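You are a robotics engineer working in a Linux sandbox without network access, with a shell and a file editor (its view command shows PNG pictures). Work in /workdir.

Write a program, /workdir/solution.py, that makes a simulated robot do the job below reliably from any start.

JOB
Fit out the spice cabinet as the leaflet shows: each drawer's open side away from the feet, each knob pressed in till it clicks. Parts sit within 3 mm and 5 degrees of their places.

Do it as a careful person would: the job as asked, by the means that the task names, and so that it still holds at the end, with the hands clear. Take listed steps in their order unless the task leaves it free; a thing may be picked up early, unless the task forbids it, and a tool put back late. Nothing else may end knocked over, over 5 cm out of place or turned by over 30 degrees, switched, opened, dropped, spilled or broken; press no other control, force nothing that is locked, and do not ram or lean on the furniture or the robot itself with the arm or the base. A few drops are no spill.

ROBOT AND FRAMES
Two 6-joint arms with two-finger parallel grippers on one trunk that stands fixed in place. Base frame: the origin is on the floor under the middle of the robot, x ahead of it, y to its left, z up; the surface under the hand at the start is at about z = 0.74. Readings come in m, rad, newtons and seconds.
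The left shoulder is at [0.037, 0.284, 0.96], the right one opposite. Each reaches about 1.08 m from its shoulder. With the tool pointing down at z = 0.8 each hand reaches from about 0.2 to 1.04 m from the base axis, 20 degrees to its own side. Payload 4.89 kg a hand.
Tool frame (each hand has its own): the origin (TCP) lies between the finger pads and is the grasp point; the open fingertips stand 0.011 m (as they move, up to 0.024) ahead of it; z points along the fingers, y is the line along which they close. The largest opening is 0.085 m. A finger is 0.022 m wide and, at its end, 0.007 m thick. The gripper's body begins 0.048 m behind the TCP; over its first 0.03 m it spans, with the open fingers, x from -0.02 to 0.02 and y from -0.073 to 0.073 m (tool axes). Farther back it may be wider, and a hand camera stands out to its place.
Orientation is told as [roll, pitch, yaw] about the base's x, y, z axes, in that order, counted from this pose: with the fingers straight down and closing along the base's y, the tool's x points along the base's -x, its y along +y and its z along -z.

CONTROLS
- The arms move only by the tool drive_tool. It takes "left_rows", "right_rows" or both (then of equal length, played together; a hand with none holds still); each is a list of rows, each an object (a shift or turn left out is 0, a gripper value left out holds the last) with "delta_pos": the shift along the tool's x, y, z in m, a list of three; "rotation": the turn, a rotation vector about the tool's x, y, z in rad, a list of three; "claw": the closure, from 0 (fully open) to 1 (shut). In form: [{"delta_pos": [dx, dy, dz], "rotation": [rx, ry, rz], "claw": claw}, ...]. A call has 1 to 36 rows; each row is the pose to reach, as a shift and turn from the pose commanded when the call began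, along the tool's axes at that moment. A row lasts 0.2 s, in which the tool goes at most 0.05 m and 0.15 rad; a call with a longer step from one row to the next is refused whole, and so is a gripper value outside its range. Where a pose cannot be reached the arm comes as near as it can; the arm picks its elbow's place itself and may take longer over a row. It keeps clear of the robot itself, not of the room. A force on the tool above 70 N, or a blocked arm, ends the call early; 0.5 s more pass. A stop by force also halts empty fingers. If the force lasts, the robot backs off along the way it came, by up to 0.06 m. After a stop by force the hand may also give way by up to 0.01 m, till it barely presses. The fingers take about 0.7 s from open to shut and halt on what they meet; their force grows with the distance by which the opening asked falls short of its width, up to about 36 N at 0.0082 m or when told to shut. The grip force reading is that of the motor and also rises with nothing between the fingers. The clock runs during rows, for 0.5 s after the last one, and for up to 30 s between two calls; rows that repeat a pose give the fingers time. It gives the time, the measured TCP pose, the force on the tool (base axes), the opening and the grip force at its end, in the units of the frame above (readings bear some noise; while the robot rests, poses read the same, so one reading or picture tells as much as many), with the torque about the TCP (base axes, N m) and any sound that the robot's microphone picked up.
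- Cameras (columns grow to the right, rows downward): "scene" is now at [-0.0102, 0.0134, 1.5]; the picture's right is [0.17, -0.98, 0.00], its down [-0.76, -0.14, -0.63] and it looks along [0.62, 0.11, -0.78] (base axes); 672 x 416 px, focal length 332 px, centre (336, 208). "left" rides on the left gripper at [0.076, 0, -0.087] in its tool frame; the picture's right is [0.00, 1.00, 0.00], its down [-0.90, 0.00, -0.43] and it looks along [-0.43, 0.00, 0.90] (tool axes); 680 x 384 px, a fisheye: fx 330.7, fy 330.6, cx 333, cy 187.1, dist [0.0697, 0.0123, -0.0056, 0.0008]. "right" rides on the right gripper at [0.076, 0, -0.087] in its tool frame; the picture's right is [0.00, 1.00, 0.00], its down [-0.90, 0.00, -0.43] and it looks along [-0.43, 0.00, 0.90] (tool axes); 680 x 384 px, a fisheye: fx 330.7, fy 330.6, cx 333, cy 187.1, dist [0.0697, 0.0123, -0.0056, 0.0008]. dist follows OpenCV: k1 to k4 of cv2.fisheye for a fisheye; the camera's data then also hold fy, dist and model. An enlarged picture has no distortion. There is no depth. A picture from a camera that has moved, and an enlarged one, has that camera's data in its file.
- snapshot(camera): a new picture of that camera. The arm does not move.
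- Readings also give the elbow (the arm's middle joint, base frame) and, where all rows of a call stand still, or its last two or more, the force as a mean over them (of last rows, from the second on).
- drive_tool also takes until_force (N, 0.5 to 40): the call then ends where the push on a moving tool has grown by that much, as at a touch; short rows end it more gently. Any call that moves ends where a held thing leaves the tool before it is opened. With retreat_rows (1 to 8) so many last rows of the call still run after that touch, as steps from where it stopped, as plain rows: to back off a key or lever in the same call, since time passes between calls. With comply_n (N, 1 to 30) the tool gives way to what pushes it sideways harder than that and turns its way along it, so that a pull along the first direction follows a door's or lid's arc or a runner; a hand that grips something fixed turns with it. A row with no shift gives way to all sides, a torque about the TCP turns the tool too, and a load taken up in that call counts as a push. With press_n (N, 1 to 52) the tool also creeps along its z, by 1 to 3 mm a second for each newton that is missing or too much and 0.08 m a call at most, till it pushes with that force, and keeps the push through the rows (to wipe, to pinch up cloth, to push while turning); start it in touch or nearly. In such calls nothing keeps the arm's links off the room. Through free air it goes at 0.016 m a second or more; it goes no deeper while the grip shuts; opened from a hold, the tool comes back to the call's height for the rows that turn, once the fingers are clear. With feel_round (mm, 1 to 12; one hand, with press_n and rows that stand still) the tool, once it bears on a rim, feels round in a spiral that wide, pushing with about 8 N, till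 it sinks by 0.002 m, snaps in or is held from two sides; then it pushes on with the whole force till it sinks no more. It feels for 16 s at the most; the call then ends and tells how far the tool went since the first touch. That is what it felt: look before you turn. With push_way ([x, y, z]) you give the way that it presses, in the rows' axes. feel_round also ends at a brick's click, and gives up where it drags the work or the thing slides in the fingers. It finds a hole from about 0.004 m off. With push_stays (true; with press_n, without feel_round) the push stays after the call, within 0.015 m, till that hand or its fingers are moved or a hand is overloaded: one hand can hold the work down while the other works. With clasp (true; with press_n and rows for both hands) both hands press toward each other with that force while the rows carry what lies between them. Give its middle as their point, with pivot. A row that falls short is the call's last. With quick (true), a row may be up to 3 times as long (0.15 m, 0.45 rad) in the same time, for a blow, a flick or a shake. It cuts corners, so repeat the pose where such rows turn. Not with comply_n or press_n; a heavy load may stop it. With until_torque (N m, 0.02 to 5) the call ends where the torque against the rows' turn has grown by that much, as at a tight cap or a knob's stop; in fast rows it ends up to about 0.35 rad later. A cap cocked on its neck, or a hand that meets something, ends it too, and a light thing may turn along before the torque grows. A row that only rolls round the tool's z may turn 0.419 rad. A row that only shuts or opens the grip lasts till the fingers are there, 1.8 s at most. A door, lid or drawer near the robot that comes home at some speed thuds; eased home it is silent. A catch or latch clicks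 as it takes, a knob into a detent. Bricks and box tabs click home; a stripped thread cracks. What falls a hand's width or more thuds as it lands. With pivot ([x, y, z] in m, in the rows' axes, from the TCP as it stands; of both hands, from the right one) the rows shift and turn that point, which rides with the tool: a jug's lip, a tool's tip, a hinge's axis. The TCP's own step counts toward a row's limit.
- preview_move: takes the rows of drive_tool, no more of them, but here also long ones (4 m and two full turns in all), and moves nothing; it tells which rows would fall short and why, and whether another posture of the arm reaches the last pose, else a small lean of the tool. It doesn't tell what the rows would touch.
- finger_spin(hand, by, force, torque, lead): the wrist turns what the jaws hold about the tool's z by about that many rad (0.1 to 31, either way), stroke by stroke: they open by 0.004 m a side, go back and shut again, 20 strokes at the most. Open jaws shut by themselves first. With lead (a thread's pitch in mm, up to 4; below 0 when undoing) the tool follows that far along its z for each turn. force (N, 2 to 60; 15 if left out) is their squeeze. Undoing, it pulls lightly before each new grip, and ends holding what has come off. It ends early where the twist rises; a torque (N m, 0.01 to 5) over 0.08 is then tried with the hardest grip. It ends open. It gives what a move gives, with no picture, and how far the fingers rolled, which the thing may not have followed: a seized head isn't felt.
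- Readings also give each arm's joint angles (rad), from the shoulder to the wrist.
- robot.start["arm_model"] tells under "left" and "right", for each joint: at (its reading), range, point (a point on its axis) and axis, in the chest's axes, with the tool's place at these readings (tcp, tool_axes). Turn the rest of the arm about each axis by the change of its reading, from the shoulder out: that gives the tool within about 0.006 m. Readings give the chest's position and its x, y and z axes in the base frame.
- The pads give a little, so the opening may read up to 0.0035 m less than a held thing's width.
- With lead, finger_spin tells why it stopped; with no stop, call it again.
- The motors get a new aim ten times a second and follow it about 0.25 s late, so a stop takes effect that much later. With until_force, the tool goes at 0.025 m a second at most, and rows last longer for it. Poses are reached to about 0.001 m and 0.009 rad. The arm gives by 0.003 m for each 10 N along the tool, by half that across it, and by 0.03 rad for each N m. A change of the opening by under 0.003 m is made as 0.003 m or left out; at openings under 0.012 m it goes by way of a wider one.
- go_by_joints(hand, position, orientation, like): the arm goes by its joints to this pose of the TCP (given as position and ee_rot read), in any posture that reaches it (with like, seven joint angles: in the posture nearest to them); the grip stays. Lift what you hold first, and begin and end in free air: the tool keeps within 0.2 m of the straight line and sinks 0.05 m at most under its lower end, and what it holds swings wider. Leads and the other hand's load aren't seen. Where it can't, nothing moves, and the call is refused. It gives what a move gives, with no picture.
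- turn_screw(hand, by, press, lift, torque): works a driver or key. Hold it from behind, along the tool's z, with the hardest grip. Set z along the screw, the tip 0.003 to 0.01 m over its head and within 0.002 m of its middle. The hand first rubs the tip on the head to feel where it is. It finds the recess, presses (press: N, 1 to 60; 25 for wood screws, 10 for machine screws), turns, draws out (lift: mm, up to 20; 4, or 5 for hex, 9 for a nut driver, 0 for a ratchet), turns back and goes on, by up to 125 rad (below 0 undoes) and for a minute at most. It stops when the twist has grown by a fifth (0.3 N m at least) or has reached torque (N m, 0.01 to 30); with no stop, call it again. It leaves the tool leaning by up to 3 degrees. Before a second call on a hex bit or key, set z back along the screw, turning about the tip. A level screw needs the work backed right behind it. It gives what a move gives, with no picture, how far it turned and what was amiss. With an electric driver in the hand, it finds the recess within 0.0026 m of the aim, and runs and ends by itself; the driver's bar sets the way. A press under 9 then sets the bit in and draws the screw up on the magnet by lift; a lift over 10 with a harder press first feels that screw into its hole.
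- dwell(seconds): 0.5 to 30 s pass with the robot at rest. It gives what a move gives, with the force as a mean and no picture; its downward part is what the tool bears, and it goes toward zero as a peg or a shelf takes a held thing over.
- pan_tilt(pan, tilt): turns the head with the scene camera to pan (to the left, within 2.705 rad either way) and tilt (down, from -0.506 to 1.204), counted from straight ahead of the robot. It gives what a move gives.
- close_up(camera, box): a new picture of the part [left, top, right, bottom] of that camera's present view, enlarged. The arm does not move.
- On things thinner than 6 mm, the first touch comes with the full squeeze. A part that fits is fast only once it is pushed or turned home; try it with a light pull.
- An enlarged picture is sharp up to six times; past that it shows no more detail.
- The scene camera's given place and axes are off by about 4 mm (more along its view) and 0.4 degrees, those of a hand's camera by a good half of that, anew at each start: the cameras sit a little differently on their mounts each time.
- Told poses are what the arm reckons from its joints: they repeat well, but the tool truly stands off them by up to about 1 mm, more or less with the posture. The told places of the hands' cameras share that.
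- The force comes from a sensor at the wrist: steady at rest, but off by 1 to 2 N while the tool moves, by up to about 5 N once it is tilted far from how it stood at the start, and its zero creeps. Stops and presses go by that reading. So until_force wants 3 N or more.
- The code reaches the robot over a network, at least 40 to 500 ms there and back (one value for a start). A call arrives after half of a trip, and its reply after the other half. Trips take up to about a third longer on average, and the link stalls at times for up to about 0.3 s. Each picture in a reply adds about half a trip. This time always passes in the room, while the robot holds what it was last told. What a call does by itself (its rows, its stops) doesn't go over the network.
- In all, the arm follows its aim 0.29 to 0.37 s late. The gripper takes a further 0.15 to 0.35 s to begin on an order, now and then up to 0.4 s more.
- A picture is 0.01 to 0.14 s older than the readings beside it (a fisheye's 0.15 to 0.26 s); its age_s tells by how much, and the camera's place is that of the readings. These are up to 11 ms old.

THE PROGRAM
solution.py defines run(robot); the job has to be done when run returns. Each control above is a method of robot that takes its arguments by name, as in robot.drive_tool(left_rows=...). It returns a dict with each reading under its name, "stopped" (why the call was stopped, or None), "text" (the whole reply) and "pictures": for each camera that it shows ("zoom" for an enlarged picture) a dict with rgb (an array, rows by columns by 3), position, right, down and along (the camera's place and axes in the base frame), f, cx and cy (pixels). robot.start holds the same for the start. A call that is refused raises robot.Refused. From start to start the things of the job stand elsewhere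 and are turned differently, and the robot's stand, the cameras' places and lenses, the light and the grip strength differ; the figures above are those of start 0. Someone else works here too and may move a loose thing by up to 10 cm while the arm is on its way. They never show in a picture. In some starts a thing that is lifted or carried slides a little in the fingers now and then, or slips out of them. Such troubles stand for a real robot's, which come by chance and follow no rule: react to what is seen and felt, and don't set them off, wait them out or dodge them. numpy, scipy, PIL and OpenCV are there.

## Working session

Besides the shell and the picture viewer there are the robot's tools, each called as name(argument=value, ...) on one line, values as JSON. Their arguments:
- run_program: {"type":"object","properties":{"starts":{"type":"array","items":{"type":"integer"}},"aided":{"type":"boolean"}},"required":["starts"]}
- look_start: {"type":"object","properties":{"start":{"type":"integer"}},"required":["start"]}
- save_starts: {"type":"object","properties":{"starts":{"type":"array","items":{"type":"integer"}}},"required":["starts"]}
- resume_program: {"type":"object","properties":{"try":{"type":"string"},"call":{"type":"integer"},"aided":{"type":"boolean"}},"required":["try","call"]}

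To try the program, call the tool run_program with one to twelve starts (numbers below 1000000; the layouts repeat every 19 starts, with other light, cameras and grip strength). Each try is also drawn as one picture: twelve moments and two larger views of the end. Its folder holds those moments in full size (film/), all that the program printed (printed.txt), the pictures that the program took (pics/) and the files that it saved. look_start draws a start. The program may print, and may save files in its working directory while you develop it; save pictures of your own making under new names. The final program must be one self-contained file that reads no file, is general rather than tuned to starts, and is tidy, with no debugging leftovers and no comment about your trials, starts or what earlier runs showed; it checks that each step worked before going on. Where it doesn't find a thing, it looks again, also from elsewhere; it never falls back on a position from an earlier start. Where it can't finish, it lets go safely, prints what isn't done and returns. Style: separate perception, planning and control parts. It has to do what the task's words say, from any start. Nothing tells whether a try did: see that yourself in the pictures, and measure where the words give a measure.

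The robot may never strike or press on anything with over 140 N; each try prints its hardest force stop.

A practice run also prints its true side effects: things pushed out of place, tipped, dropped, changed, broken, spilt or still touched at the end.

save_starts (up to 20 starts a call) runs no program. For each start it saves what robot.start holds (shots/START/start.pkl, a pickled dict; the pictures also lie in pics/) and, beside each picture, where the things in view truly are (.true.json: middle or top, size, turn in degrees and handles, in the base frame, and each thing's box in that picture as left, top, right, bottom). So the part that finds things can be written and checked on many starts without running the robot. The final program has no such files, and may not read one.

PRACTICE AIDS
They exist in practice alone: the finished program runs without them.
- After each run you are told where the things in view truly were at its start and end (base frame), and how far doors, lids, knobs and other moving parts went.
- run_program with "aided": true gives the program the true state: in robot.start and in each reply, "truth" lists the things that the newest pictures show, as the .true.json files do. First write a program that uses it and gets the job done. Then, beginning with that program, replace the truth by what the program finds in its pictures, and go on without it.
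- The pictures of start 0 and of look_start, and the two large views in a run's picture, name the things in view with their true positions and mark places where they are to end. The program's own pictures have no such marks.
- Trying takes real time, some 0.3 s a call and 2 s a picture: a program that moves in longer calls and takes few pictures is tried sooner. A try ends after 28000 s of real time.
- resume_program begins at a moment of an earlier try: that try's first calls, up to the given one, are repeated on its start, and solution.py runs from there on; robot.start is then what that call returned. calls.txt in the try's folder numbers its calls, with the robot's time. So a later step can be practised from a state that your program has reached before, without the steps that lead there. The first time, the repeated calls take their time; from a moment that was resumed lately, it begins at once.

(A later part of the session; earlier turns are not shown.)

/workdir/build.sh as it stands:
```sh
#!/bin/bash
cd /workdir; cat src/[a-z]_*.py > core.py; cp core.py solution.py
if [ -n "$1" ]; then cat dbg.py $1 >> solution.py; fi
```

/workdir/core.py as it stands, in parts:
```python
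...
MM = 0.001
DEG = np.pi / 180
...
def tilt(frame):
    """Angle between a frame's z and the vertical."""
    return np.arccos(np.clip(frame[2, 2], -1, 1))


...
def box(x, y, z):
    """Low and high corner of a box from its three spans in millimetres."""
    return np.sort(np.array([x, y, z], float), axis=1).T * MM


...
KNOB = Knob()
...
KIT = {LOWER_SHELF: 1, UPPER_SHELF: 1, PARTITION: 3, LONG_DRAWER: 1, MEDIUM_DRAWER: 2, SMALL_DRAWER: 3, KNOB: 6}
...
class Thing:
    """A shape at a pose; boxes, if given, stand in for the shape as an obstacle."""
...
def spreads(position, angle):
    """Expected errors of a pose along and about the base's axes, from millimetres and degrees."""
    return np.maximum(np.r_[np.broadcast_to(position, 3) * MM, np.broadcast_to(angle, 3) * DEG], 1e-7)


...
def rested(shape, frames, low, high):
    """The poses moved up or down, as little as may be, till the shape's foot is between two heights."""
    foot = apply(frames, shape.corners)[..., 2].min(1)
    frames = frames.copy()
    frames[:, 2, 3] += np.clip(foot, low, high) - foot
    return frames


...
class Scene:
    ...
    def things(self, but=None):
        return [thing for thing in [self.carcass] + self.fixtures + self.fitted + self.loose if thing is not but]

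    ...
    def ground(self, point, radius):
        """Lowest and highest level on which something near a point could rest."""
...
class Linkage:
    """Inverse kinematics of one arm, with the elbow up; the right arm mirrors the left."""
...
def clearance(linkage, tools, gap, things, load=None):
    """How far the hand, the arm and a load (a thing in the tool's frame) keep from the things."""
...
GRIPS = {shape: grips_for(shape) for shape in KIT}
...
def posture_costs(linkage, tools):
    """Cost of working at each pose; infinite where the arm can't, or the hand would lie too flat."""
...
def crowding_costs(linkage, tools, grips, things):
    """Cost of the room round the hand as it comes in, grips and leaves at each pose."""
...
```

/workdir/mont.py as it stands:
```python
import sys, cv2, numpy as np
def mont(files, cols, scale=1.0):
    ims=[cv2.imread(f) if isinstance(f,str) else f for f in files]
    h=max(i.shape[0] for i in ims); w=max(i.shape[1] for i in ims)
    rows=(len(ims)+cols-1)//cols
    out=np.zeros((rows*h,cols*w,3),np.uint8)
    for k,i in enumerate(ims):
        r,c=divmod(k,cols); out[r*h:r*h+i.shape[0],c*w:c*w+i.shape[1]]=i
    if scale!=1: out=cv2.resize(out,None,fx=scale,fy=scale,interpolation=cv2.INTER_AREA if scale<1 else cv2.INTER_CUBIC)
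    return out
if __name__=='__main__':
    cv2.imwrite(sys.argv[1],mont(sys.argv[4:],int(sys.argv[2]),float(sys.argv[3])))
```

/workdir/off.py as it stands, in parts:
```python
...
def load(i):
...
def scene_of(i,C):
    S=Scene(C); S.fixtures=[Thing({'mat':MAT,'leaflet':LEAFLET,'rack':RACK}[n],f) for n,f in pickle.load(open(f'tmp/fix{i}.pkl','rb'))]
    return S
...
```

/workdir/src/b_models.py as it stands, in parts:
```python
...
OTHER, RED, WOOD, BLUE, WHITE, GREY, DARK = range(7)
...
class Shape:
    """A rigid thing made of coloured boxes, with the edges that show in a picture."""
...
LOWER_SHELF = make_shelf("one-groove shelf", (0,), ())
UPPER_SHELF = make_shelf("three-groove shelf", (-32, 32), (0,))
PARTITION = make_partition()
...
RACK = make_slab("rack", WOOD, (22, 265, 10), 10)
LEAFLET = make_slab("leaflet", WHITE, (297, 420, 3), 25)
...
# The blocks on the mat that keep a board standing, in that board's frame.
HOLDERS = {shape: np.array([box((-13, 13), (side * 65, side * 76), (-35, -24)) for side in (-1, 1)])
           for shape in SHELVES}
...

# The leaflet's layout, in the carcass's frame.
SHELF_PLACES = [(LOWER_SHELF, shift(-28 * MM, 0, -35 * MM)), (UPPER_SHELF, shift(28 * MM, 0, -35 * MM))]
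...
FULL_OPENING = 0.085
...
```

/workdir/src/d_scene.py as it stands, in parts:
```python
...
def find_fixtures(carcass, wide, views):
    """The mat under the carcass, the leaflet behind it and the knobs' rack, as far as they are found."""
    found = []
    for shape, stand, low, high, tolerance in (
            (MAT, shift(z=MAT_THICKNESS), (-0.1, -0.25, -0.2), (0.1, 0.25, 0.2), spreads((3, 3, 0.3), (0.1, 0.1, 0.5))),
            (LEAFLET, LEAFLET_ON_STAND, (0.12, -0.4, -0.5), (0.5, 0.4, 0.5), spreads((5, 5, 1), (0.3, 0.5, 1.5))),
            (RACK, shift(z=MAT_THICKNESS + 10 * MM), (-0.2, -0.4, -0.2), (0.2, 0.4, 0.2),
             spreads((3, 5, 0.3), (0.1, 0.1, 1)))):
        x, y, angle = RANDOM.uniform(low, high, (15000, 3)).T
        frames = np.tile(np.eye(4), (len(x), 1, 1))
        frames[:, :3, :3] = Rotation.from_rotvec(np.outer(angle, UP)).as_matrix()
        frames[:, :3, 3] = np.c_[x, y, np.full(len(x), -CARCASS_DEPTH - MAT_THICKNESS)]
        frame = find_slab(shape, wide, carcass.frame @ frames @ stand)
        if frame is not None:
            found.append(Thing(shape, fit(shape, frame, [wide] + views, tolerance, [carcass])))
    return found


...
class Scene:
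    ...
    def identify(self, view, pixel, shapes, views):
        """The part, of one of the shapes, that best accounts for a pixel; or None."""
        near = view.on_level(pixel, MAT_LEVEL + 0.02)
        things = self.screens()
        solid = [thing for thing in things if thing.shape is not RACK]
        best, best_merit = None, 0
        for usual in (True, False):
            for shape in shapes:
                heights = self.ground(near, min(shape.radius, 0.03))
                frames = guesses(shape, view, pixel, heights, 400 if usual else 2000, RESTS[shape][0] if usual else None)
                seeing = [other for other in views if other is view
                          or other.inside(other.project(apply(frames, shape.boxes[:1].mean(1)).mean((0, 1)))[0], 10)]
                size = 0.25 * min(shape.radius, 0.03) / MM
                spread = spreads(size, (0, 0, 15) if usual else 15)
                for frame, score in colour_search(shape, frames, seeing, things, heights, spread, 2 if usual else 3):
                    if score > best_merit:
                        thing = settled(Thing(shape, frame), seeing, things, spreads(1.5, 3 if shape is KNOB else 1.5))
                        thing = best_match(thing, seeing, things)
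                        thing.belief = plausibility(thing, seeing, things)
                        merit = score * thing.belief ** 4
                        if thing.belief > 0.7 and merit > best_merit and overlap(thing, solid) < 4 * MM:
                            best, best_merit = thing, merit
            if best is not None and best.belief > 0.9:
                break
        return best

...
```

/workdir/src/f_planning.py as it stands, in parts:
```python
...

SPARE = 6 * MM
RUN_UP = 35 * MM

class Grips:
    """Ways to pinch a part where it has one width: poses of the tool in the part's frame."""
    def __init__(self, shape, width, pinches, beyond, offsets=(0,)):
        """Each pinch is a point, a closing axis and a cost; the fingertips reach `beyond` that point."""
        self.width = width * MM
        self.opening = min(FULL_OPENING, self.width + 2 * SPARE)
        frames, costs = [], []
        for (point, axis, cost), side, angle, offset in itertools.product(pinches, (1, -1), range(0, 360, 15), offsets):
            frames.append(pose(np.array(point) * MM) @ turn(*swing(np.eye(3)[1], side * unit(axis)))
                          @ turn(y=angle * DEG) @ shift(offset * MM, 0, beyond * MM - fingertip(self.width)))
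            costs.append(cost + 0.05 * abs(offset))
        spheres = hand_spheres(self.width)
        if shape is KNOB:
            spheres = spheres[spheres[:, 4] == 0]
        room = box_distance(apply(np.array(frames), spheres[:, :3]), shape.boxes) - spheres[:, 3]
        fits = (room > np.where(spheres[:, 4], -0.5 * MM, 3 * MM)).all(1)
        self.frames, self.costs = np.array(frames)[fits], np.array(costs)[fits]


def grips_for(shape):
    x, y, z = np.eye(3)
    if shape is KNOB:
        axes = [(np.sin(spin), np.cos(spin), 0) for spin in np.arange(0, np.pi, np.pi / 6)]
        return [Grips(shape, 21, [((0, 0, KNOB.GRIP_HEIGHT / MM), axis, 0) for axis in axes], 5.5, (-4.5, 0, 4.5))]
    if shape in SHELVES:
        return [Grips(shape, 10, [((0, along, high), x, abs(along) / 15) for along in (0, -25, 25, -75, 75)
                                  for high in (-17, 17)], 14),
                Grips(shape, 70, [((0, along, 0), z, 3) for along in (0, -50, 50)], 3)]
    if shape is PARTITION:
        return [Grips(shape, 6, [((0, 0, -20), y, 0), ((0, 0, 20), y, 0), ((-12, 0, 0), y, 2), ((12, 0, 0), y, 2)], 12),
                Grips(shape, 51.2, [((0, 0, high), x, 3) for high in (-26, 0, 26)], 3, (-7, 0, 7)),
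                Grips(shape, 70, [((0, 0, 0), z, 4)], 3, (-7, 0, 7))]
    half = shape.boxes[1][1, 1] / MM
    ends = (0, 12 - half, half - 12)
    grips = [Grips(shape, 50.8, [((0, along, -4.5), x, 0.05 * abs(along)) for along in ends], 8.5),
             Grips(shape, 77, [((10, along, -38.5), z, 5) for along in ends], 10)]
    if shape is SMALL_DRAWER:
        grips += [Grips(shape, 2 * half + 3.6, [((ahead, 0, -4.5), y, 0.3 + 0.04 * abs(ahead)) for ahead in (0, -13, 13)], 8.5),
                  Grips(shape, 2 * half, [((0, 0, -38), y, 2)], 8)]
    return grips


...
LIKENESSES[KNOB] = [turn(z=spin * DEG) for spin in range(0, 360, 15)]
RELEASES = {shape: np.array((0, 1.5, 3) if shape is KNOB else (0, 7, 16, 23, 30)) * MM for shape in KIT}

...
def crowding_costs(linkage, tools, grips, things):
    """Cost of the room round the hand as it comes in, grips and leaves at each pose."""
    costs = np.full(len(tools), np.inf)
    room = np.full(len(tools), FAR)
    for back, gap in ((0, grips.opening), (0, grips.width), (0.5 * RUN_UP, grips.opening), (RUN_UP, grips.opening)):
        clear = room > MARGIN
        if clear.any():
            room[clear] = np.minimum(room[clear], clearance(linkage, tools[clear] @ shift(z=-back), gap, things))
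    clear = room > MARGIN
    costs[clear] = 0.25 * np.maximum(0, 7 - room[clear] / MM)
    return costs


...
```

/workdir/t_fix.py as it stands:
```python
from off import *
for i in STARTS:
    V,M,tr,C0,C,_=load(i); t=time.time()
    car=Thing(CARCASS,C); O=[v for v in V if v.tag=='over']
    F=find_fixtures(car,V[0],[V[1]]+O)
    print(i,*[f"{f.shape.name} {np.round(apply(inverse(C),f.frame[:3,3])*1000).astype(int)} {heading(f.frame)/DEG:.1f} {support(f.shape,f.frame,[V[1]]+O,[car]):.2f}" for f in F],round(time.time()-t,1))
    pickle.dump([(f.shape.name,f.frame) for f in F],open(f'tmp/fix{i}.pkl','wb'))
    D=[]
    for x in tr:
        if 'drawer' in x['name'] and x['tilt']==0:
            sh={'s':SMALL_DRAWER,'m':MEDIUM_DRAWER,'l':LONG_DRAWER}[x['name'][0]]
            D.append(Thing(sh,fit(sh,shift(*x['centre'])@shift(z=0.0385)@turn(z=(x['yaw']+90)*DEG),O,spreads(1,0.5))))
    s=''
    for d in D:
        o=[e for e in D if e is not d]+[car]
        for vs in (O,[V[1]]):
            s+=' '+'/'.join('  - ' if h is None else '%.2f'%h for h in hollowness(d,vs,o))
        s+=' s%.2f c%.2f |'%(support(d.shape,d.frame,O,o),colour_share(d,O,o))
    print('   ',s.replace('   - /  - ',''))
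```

```bash
cd /workdir && cat > t_plan2.py <<'EOF'
from off import *
NAMES={s.name:s for s in KIT}
i=3
V,M,tr,C0,C,st=load(i)
S=scene_of(i,C); S.loose=[Thing(NAMES[n],f) for n,f in pickle.load(open(f'tmp/loose{i}.pkl','rb')) if n=='knob']
print(C[:3,3],[(t.shape.name,np.round(t.frame[:3,3],4),round(tilt(t.frame)/DEG,2)) for t in S.fixtures])
L=Linkage('right',st); g=GRIPS[KNOB][0]
for t in S.loose:
    h=S.ground(t.middle,0.001)[0]; t.frame=rested(KNOB,t.frame[None],h,1)[0]
    tools=t.frame@g.frames; pc=posture_costs(L,tools); ok=np.isfinite(pc)
    cc=crowding_costs(L,tools[ok],g,S.things(t))
    print(np.round(t.middle,3),h,ok.sum(),np.isfinite(cc).sum(),sorted(set(np.round(180-np.array([tilt(x) for x in tools[ok][np.isfinite(cc)]])/DEG))), np.round(clearance(L,tools[ok],g.width,S.things(t)).max()*1000,1))
EOF
python t_plan2.py
```

```text
[0.63054254 0.05058813 0.82454692] [('mat', array([0.6206, 0.0509, 0.7485]), np.float64(0.14)), ('leaflet', array([0.9378, 0.1354, 0.874 ]), np.float64(60.78)), ('rack', array([ 0.5105, -0.2206,  0.7593]), np.float64(0.07))]
[ 0.483 -0.085  0.761] 0.7491934929596407 168 0 [] 0.1
[ 0.809 -0.22   0.749] 0.74 204 28 [np.float64(2.0), np.float64(13.0), np.float64(17.0), np.float64(28.0), np.float64(32.0), np.float64(43.0), np.float64(47.0)] 17.9
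[ 0.54  -0.27   0.759] 0.7491934929596407 168 0 [] -2.0
[ 0.548 -0.092  0.759] 0.7491934929596407 192 0 [] 3.5
[ 0.654 -0.089  0.76 ] 0.7491934929596407 174 0 [] -6.5
[ 0.476 -0.277  0.761] 0.7491934929596407 168 0 [] 2.1
```

```bash
cd /workdir && python - <<'EOF'
s=open('src/f_planning.py').read()
s=s.replace('''        axes = [(np.sin(spin), np.cos(spin), 0) for spin in np.arange(0, np.pi, np.pi / 6)]
        return [Grips(shape, 21, [((0, 0, KNOB.GRIP_HEIGHT / MM), axis, 0) for axis in axes], 5.5, (-4.5, 0, 4.5))]
''','''        axes = [(np.sin(spin), np.cos(spin), 0) for spin in np.arange(0, np.pi, np.pi / 12)]
        grips = [Grips(shape, 21, [((0, 0, KNOB.GRIP_HEIGHT / MM), axis, 0) for axis in axes], 5.5, (-4.5, 0, 4.5))]
        section = np.array([(0, side * radius, height) for radius, height in KNOB.PROFILE / MM for side in (-1, 1)])
        for slant in (25, 45, 65, 90):
            axis = np.cos(slant * DEG) * y + np.sin(slant * DEG) * z
            reach = section @ axis
            middle = (section[reach.argmin()] + section[reach.argmax()]) / 2 * (1, slant < 90, 1)
            grips.append(Grips(shape, np.ptp(reach), [(middle * mirror, axis * mirror, 3) for mirror in (1, (1, -1, 1))],
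                               5.5, (-3, 0, 3)))
        return grips
''')
s=s.replace("self.opening = min(FULL_OPENING, self.width + 2 * SPARE)","self.opening = min(FULL_OPENING, self.width + (7 if shape is KNOB else 11) * MM)")
s=s.replace("SPARE = 6 * MM\n","")
s=s.replace("(0, 7, 16, 23, 30)","(0, 8, 17, 23, 30)").replace("0.25 * np.maximum(0, 7 - room[clear] / MM)","0.3 * np.maximum(0, 5 - room[clear] / MM)")
open('src/f_planning.py','w').write(s)
s=open('src/b_models.py').read()
a=s.index("HOLDERS = {"); b=s.index("# The leaflet's layout")
s=s[:a]+'''HOLDERS = {shape: Shape("holder", [(box(*spans(side), (-35, -24)), WOOD) for side in (-1, 1)], [], 20)
           for shape, spans in ((LOWER_SHELF, lambda side: ((-13, 13), (side * 65, side * 76))),
                                (UPPER_SHELF, lambda side: ((-13, 13), (side * 65, side * 76))),
                                (PARTITION, lambda side: ((side * 10, side * 22), (-11, 11))))}

'''+s[b:]
open('src/b_models.py','w').write(s)
s=open('src/d_scene.py').read()
s=s.replace("spreads((3, 3, 0.3), (0.1, 0.1, 0.5))","spreads((3, 3, 0), (0, 0, 0.5))").replace("spreads((3, 5, 0.3), (0.1, 0.1, 1))","spreads((3, 5, 0), (0, 0, 1))")
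s=s.replace("solid = [thing for thing in things if thing.shape is not RACK]","solid = [thing for thing in things if thing.shape is LEAFLET or thing not in self.fixtures]")
open('src/d_scene.py','w').write(s)
EOF
export OMP_NUM_THREADS=1; ./build.sh; python t_fix.py | tail -3; time python t_plan.py | tail -n +8
```

```text
       - /-0.02 s0.84 c0.99 |   - /-0.01 s0.92 c1.00 | s0.87 c0.98 | 0.67/-0.01 s0.86 c0.98 | s0.86 c0.99 |
0 mat [-10   0 -76] 0.0 0.83 leaflet [314 -38  51] 2.1 0.96 rack [-120 -269  -66] 0.2 0.85 1.0
       - /-0.01 s0.87 c0.99 |   - /-0.02 s0.92 c0.93 |   - /-0.10 s0.93 c0.97 |   - /-0.11 s0.87 c0.98 |   - /-0.00 s0.99 c1.00 |
start 1
start 2
   knob right tilt 93 c3.4 w21 pick33(cam+0.5) place60 rel3.0 0.3s
   knob STAGE [ 0.385 -0.254  0.762] tilt 95 c3.4 w30 pick16(cam+0.3) place15 rel0.0 0.5s
   knob STAGE [ 0.373 -0.115  0.762] tilt 96 c0.1 w21 pick9(cam+0.2) place12 rel0.0 0.5s
start 3
   knob STAGE [ 0.483 -0.085  0.761] tilt 94 c3.0 w30 pick4(cam+0.0) place3 rel0.0 0.8s
   knob STAGE [ 0.54  -0.27   0.759] tilt 86 c3.0 w28 pick4(cam+0.1) place3 rel0.0 0.7s
   knob STAGE [ 0.548 -0.092  0.759] tilt 79 c0.9 w21 pick11(cam+0.2) place3 rel0.0 0.7s
   knob STAGE [ 0.654 -0.089  0.759] tilt 92 c3.2 w30 pick2(cam-0.0) place3 rel0.0 1.0s
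   knob STAGE [ 0.476 -0.277  0.761] tilt 93 c3.0 w24 pick3(cam+0.1) place3 rel0.0 0.4s
start 4
   knob right tilt 91 c3.1 w21 pick61(cam+0.9) place30 rel3.0 0.3s
   knob right tilt 89 c3.6 w21 pick61(cam+0.8) place30 rel3.0 0.2s
   knob STAGE [ 0.464 -0.019  0.759] tilt 92 c0.0 w21 pick2(cam-0.0) place3 rel0.0 0.4s
start 5
   long drawer left tilt 1 c4.7 w51 pick1(cam+0.0) place0 rel8.0 0.0s
   knob right tilt 94 c3.3 w21 pick34(cam+0.6) place60 rel1.5 0.5s
   knob STAGE [ 0.442 -0.152  0.761] tilt 96 c1.8 w21 pick39(cam+0.6) place42 rel0.0 0.6s
   knob STAGE [ 0.336 -0.098  0.762] tilt 95 c1.2 w21 pick25(cam+0.4) place27 rel2.0 0.5s
start 6
   three-groove shelf none
   knob STAGE [ 0.439 -0.168  0.76 ] tilt 94 None 0.9s
   knob STAGE [ 0.496 -0.386  0.761] tilt 92 c1.5 w21 pick15(cam+0.0) place15 rel2.0 0.6s
   knob STAGE [ 0.489 -0.222  0.761] tilt 96 c3.2 w24 pick6(cam-0.1) place3 rel0.0 0.3s
   knob STAGE [ 0.571 -0.143  0.761] tilt 95 c0.1 w21 pick10(cam+0.2) place12 rel0.0 0.4s
start 7
   knob STAGE [ 0.492 -0.009  0.761] tilt 95 c2.9 w21 pick40(cam+0.6) place42 rel0.0 0.8s
   knob STAGE [ 0.479 -0.151  0.761] tilt 92 c1.1 w21 pick15(cam+0.0) place15 rel2.0 0.5s
start 9
   three-groove shelf none
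   small drawer none
   knob right tilt 91 c3.2 w21 pick46(cam+0.7) place45 rel3.0 0.4s
   knob STAGE [0.338 0.183 0.76 ] tilt 95 c0.1 w21 pick5(cam+0.1) place3 rel0.0 0.4s
   knob STAGE [0.331 0.082 0.759] tilt 94 c0.1 w21 pick11(cam-0.2) place12 rel0.0 0.5s
start 10
   long drawer left tilt 1 c4.7 w51 pick1(cam-0.0) place0 rel8.0 0.0s
   small drawer right tilt 52 c3.3 w60 pick7(cam+0.1) place45 rel23.0 0.0s
   knob right tilt 93 c3.6 w21 pick48(cam-0.7) place45 rel3.0 0.3s
   knob STAGE [ 0.437 -0.336  0.76 ] tilt 93 c3.0 w28 pick3(cam-0.0) place3 rel0.0 0.4s
   knob STAGE [ 0.468 -0.224  0.759] tilt 95 c0.0 w21 pick5(cam+0.1) place3 rel0.0 0.3s
start 12
   knob STAGE [ 0.47  -0.032  0.76 ] tilt 92 c0.2 w21 pick13(cam+0.2) place12 rel0.0 0.9s
   knob STAGE [ 0.482 -0.222  0.76 ] tilt 94 c3.0 w28 pick4(cam+0.0) place3 rel0.0 0.7s
   knob STAGE [0.479 0.076 0.759] tilt 89 c0.2 w21 pick16(cam+0.3) place12 rel0.0 0.5s
   knob STAGE [ 0.644 -0.118  0.76 ] tilt 95 c0.0 w21 pick5(cam+0.1) place3 rel0.0 0.3s
start 14
   knob right tilt 95 c3.2 w21 pick35(cam+0.6) place60 rel1.5 0.2s
   knob STAGE [ 0.369 -0.082  0.761] tilt 93 c0.2 w21 pick3(cam+0.1) place3 rel0.0 0.3s
   knob STAGE [ 0.364 -0.03   0.761] tilt 93 c0.0 w21 pick3(cam+0.0) place3 rel0.0 0.3s
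start 16
   knob STAGE [ 0.391 -0.068  0.761] tilt 94 c0.3 w21 pick11(cam-0.2) place12 rel0.0 0.4s
   knob STAGE [ 0.367 -0.11   0.76 ] tilt 93 c0.0 w21 pick3(cam+0.1) place3 rel0.0 0.3s
start 0
   three-groove shelf none
   small drawer none
   knob right tilt 94 c3.4 w21 pick49(cam-0.8) place45 rel3.0 0.2s
   knob STAGE [ 0.49  -0.245  0.76 ] tilt 92 c3.0 w30 pick2(cam-0.0) place3 rel0.0 0.3s
   knob none
real	0m52.245s
user	0m50.649s
sys	0m0.321s
```

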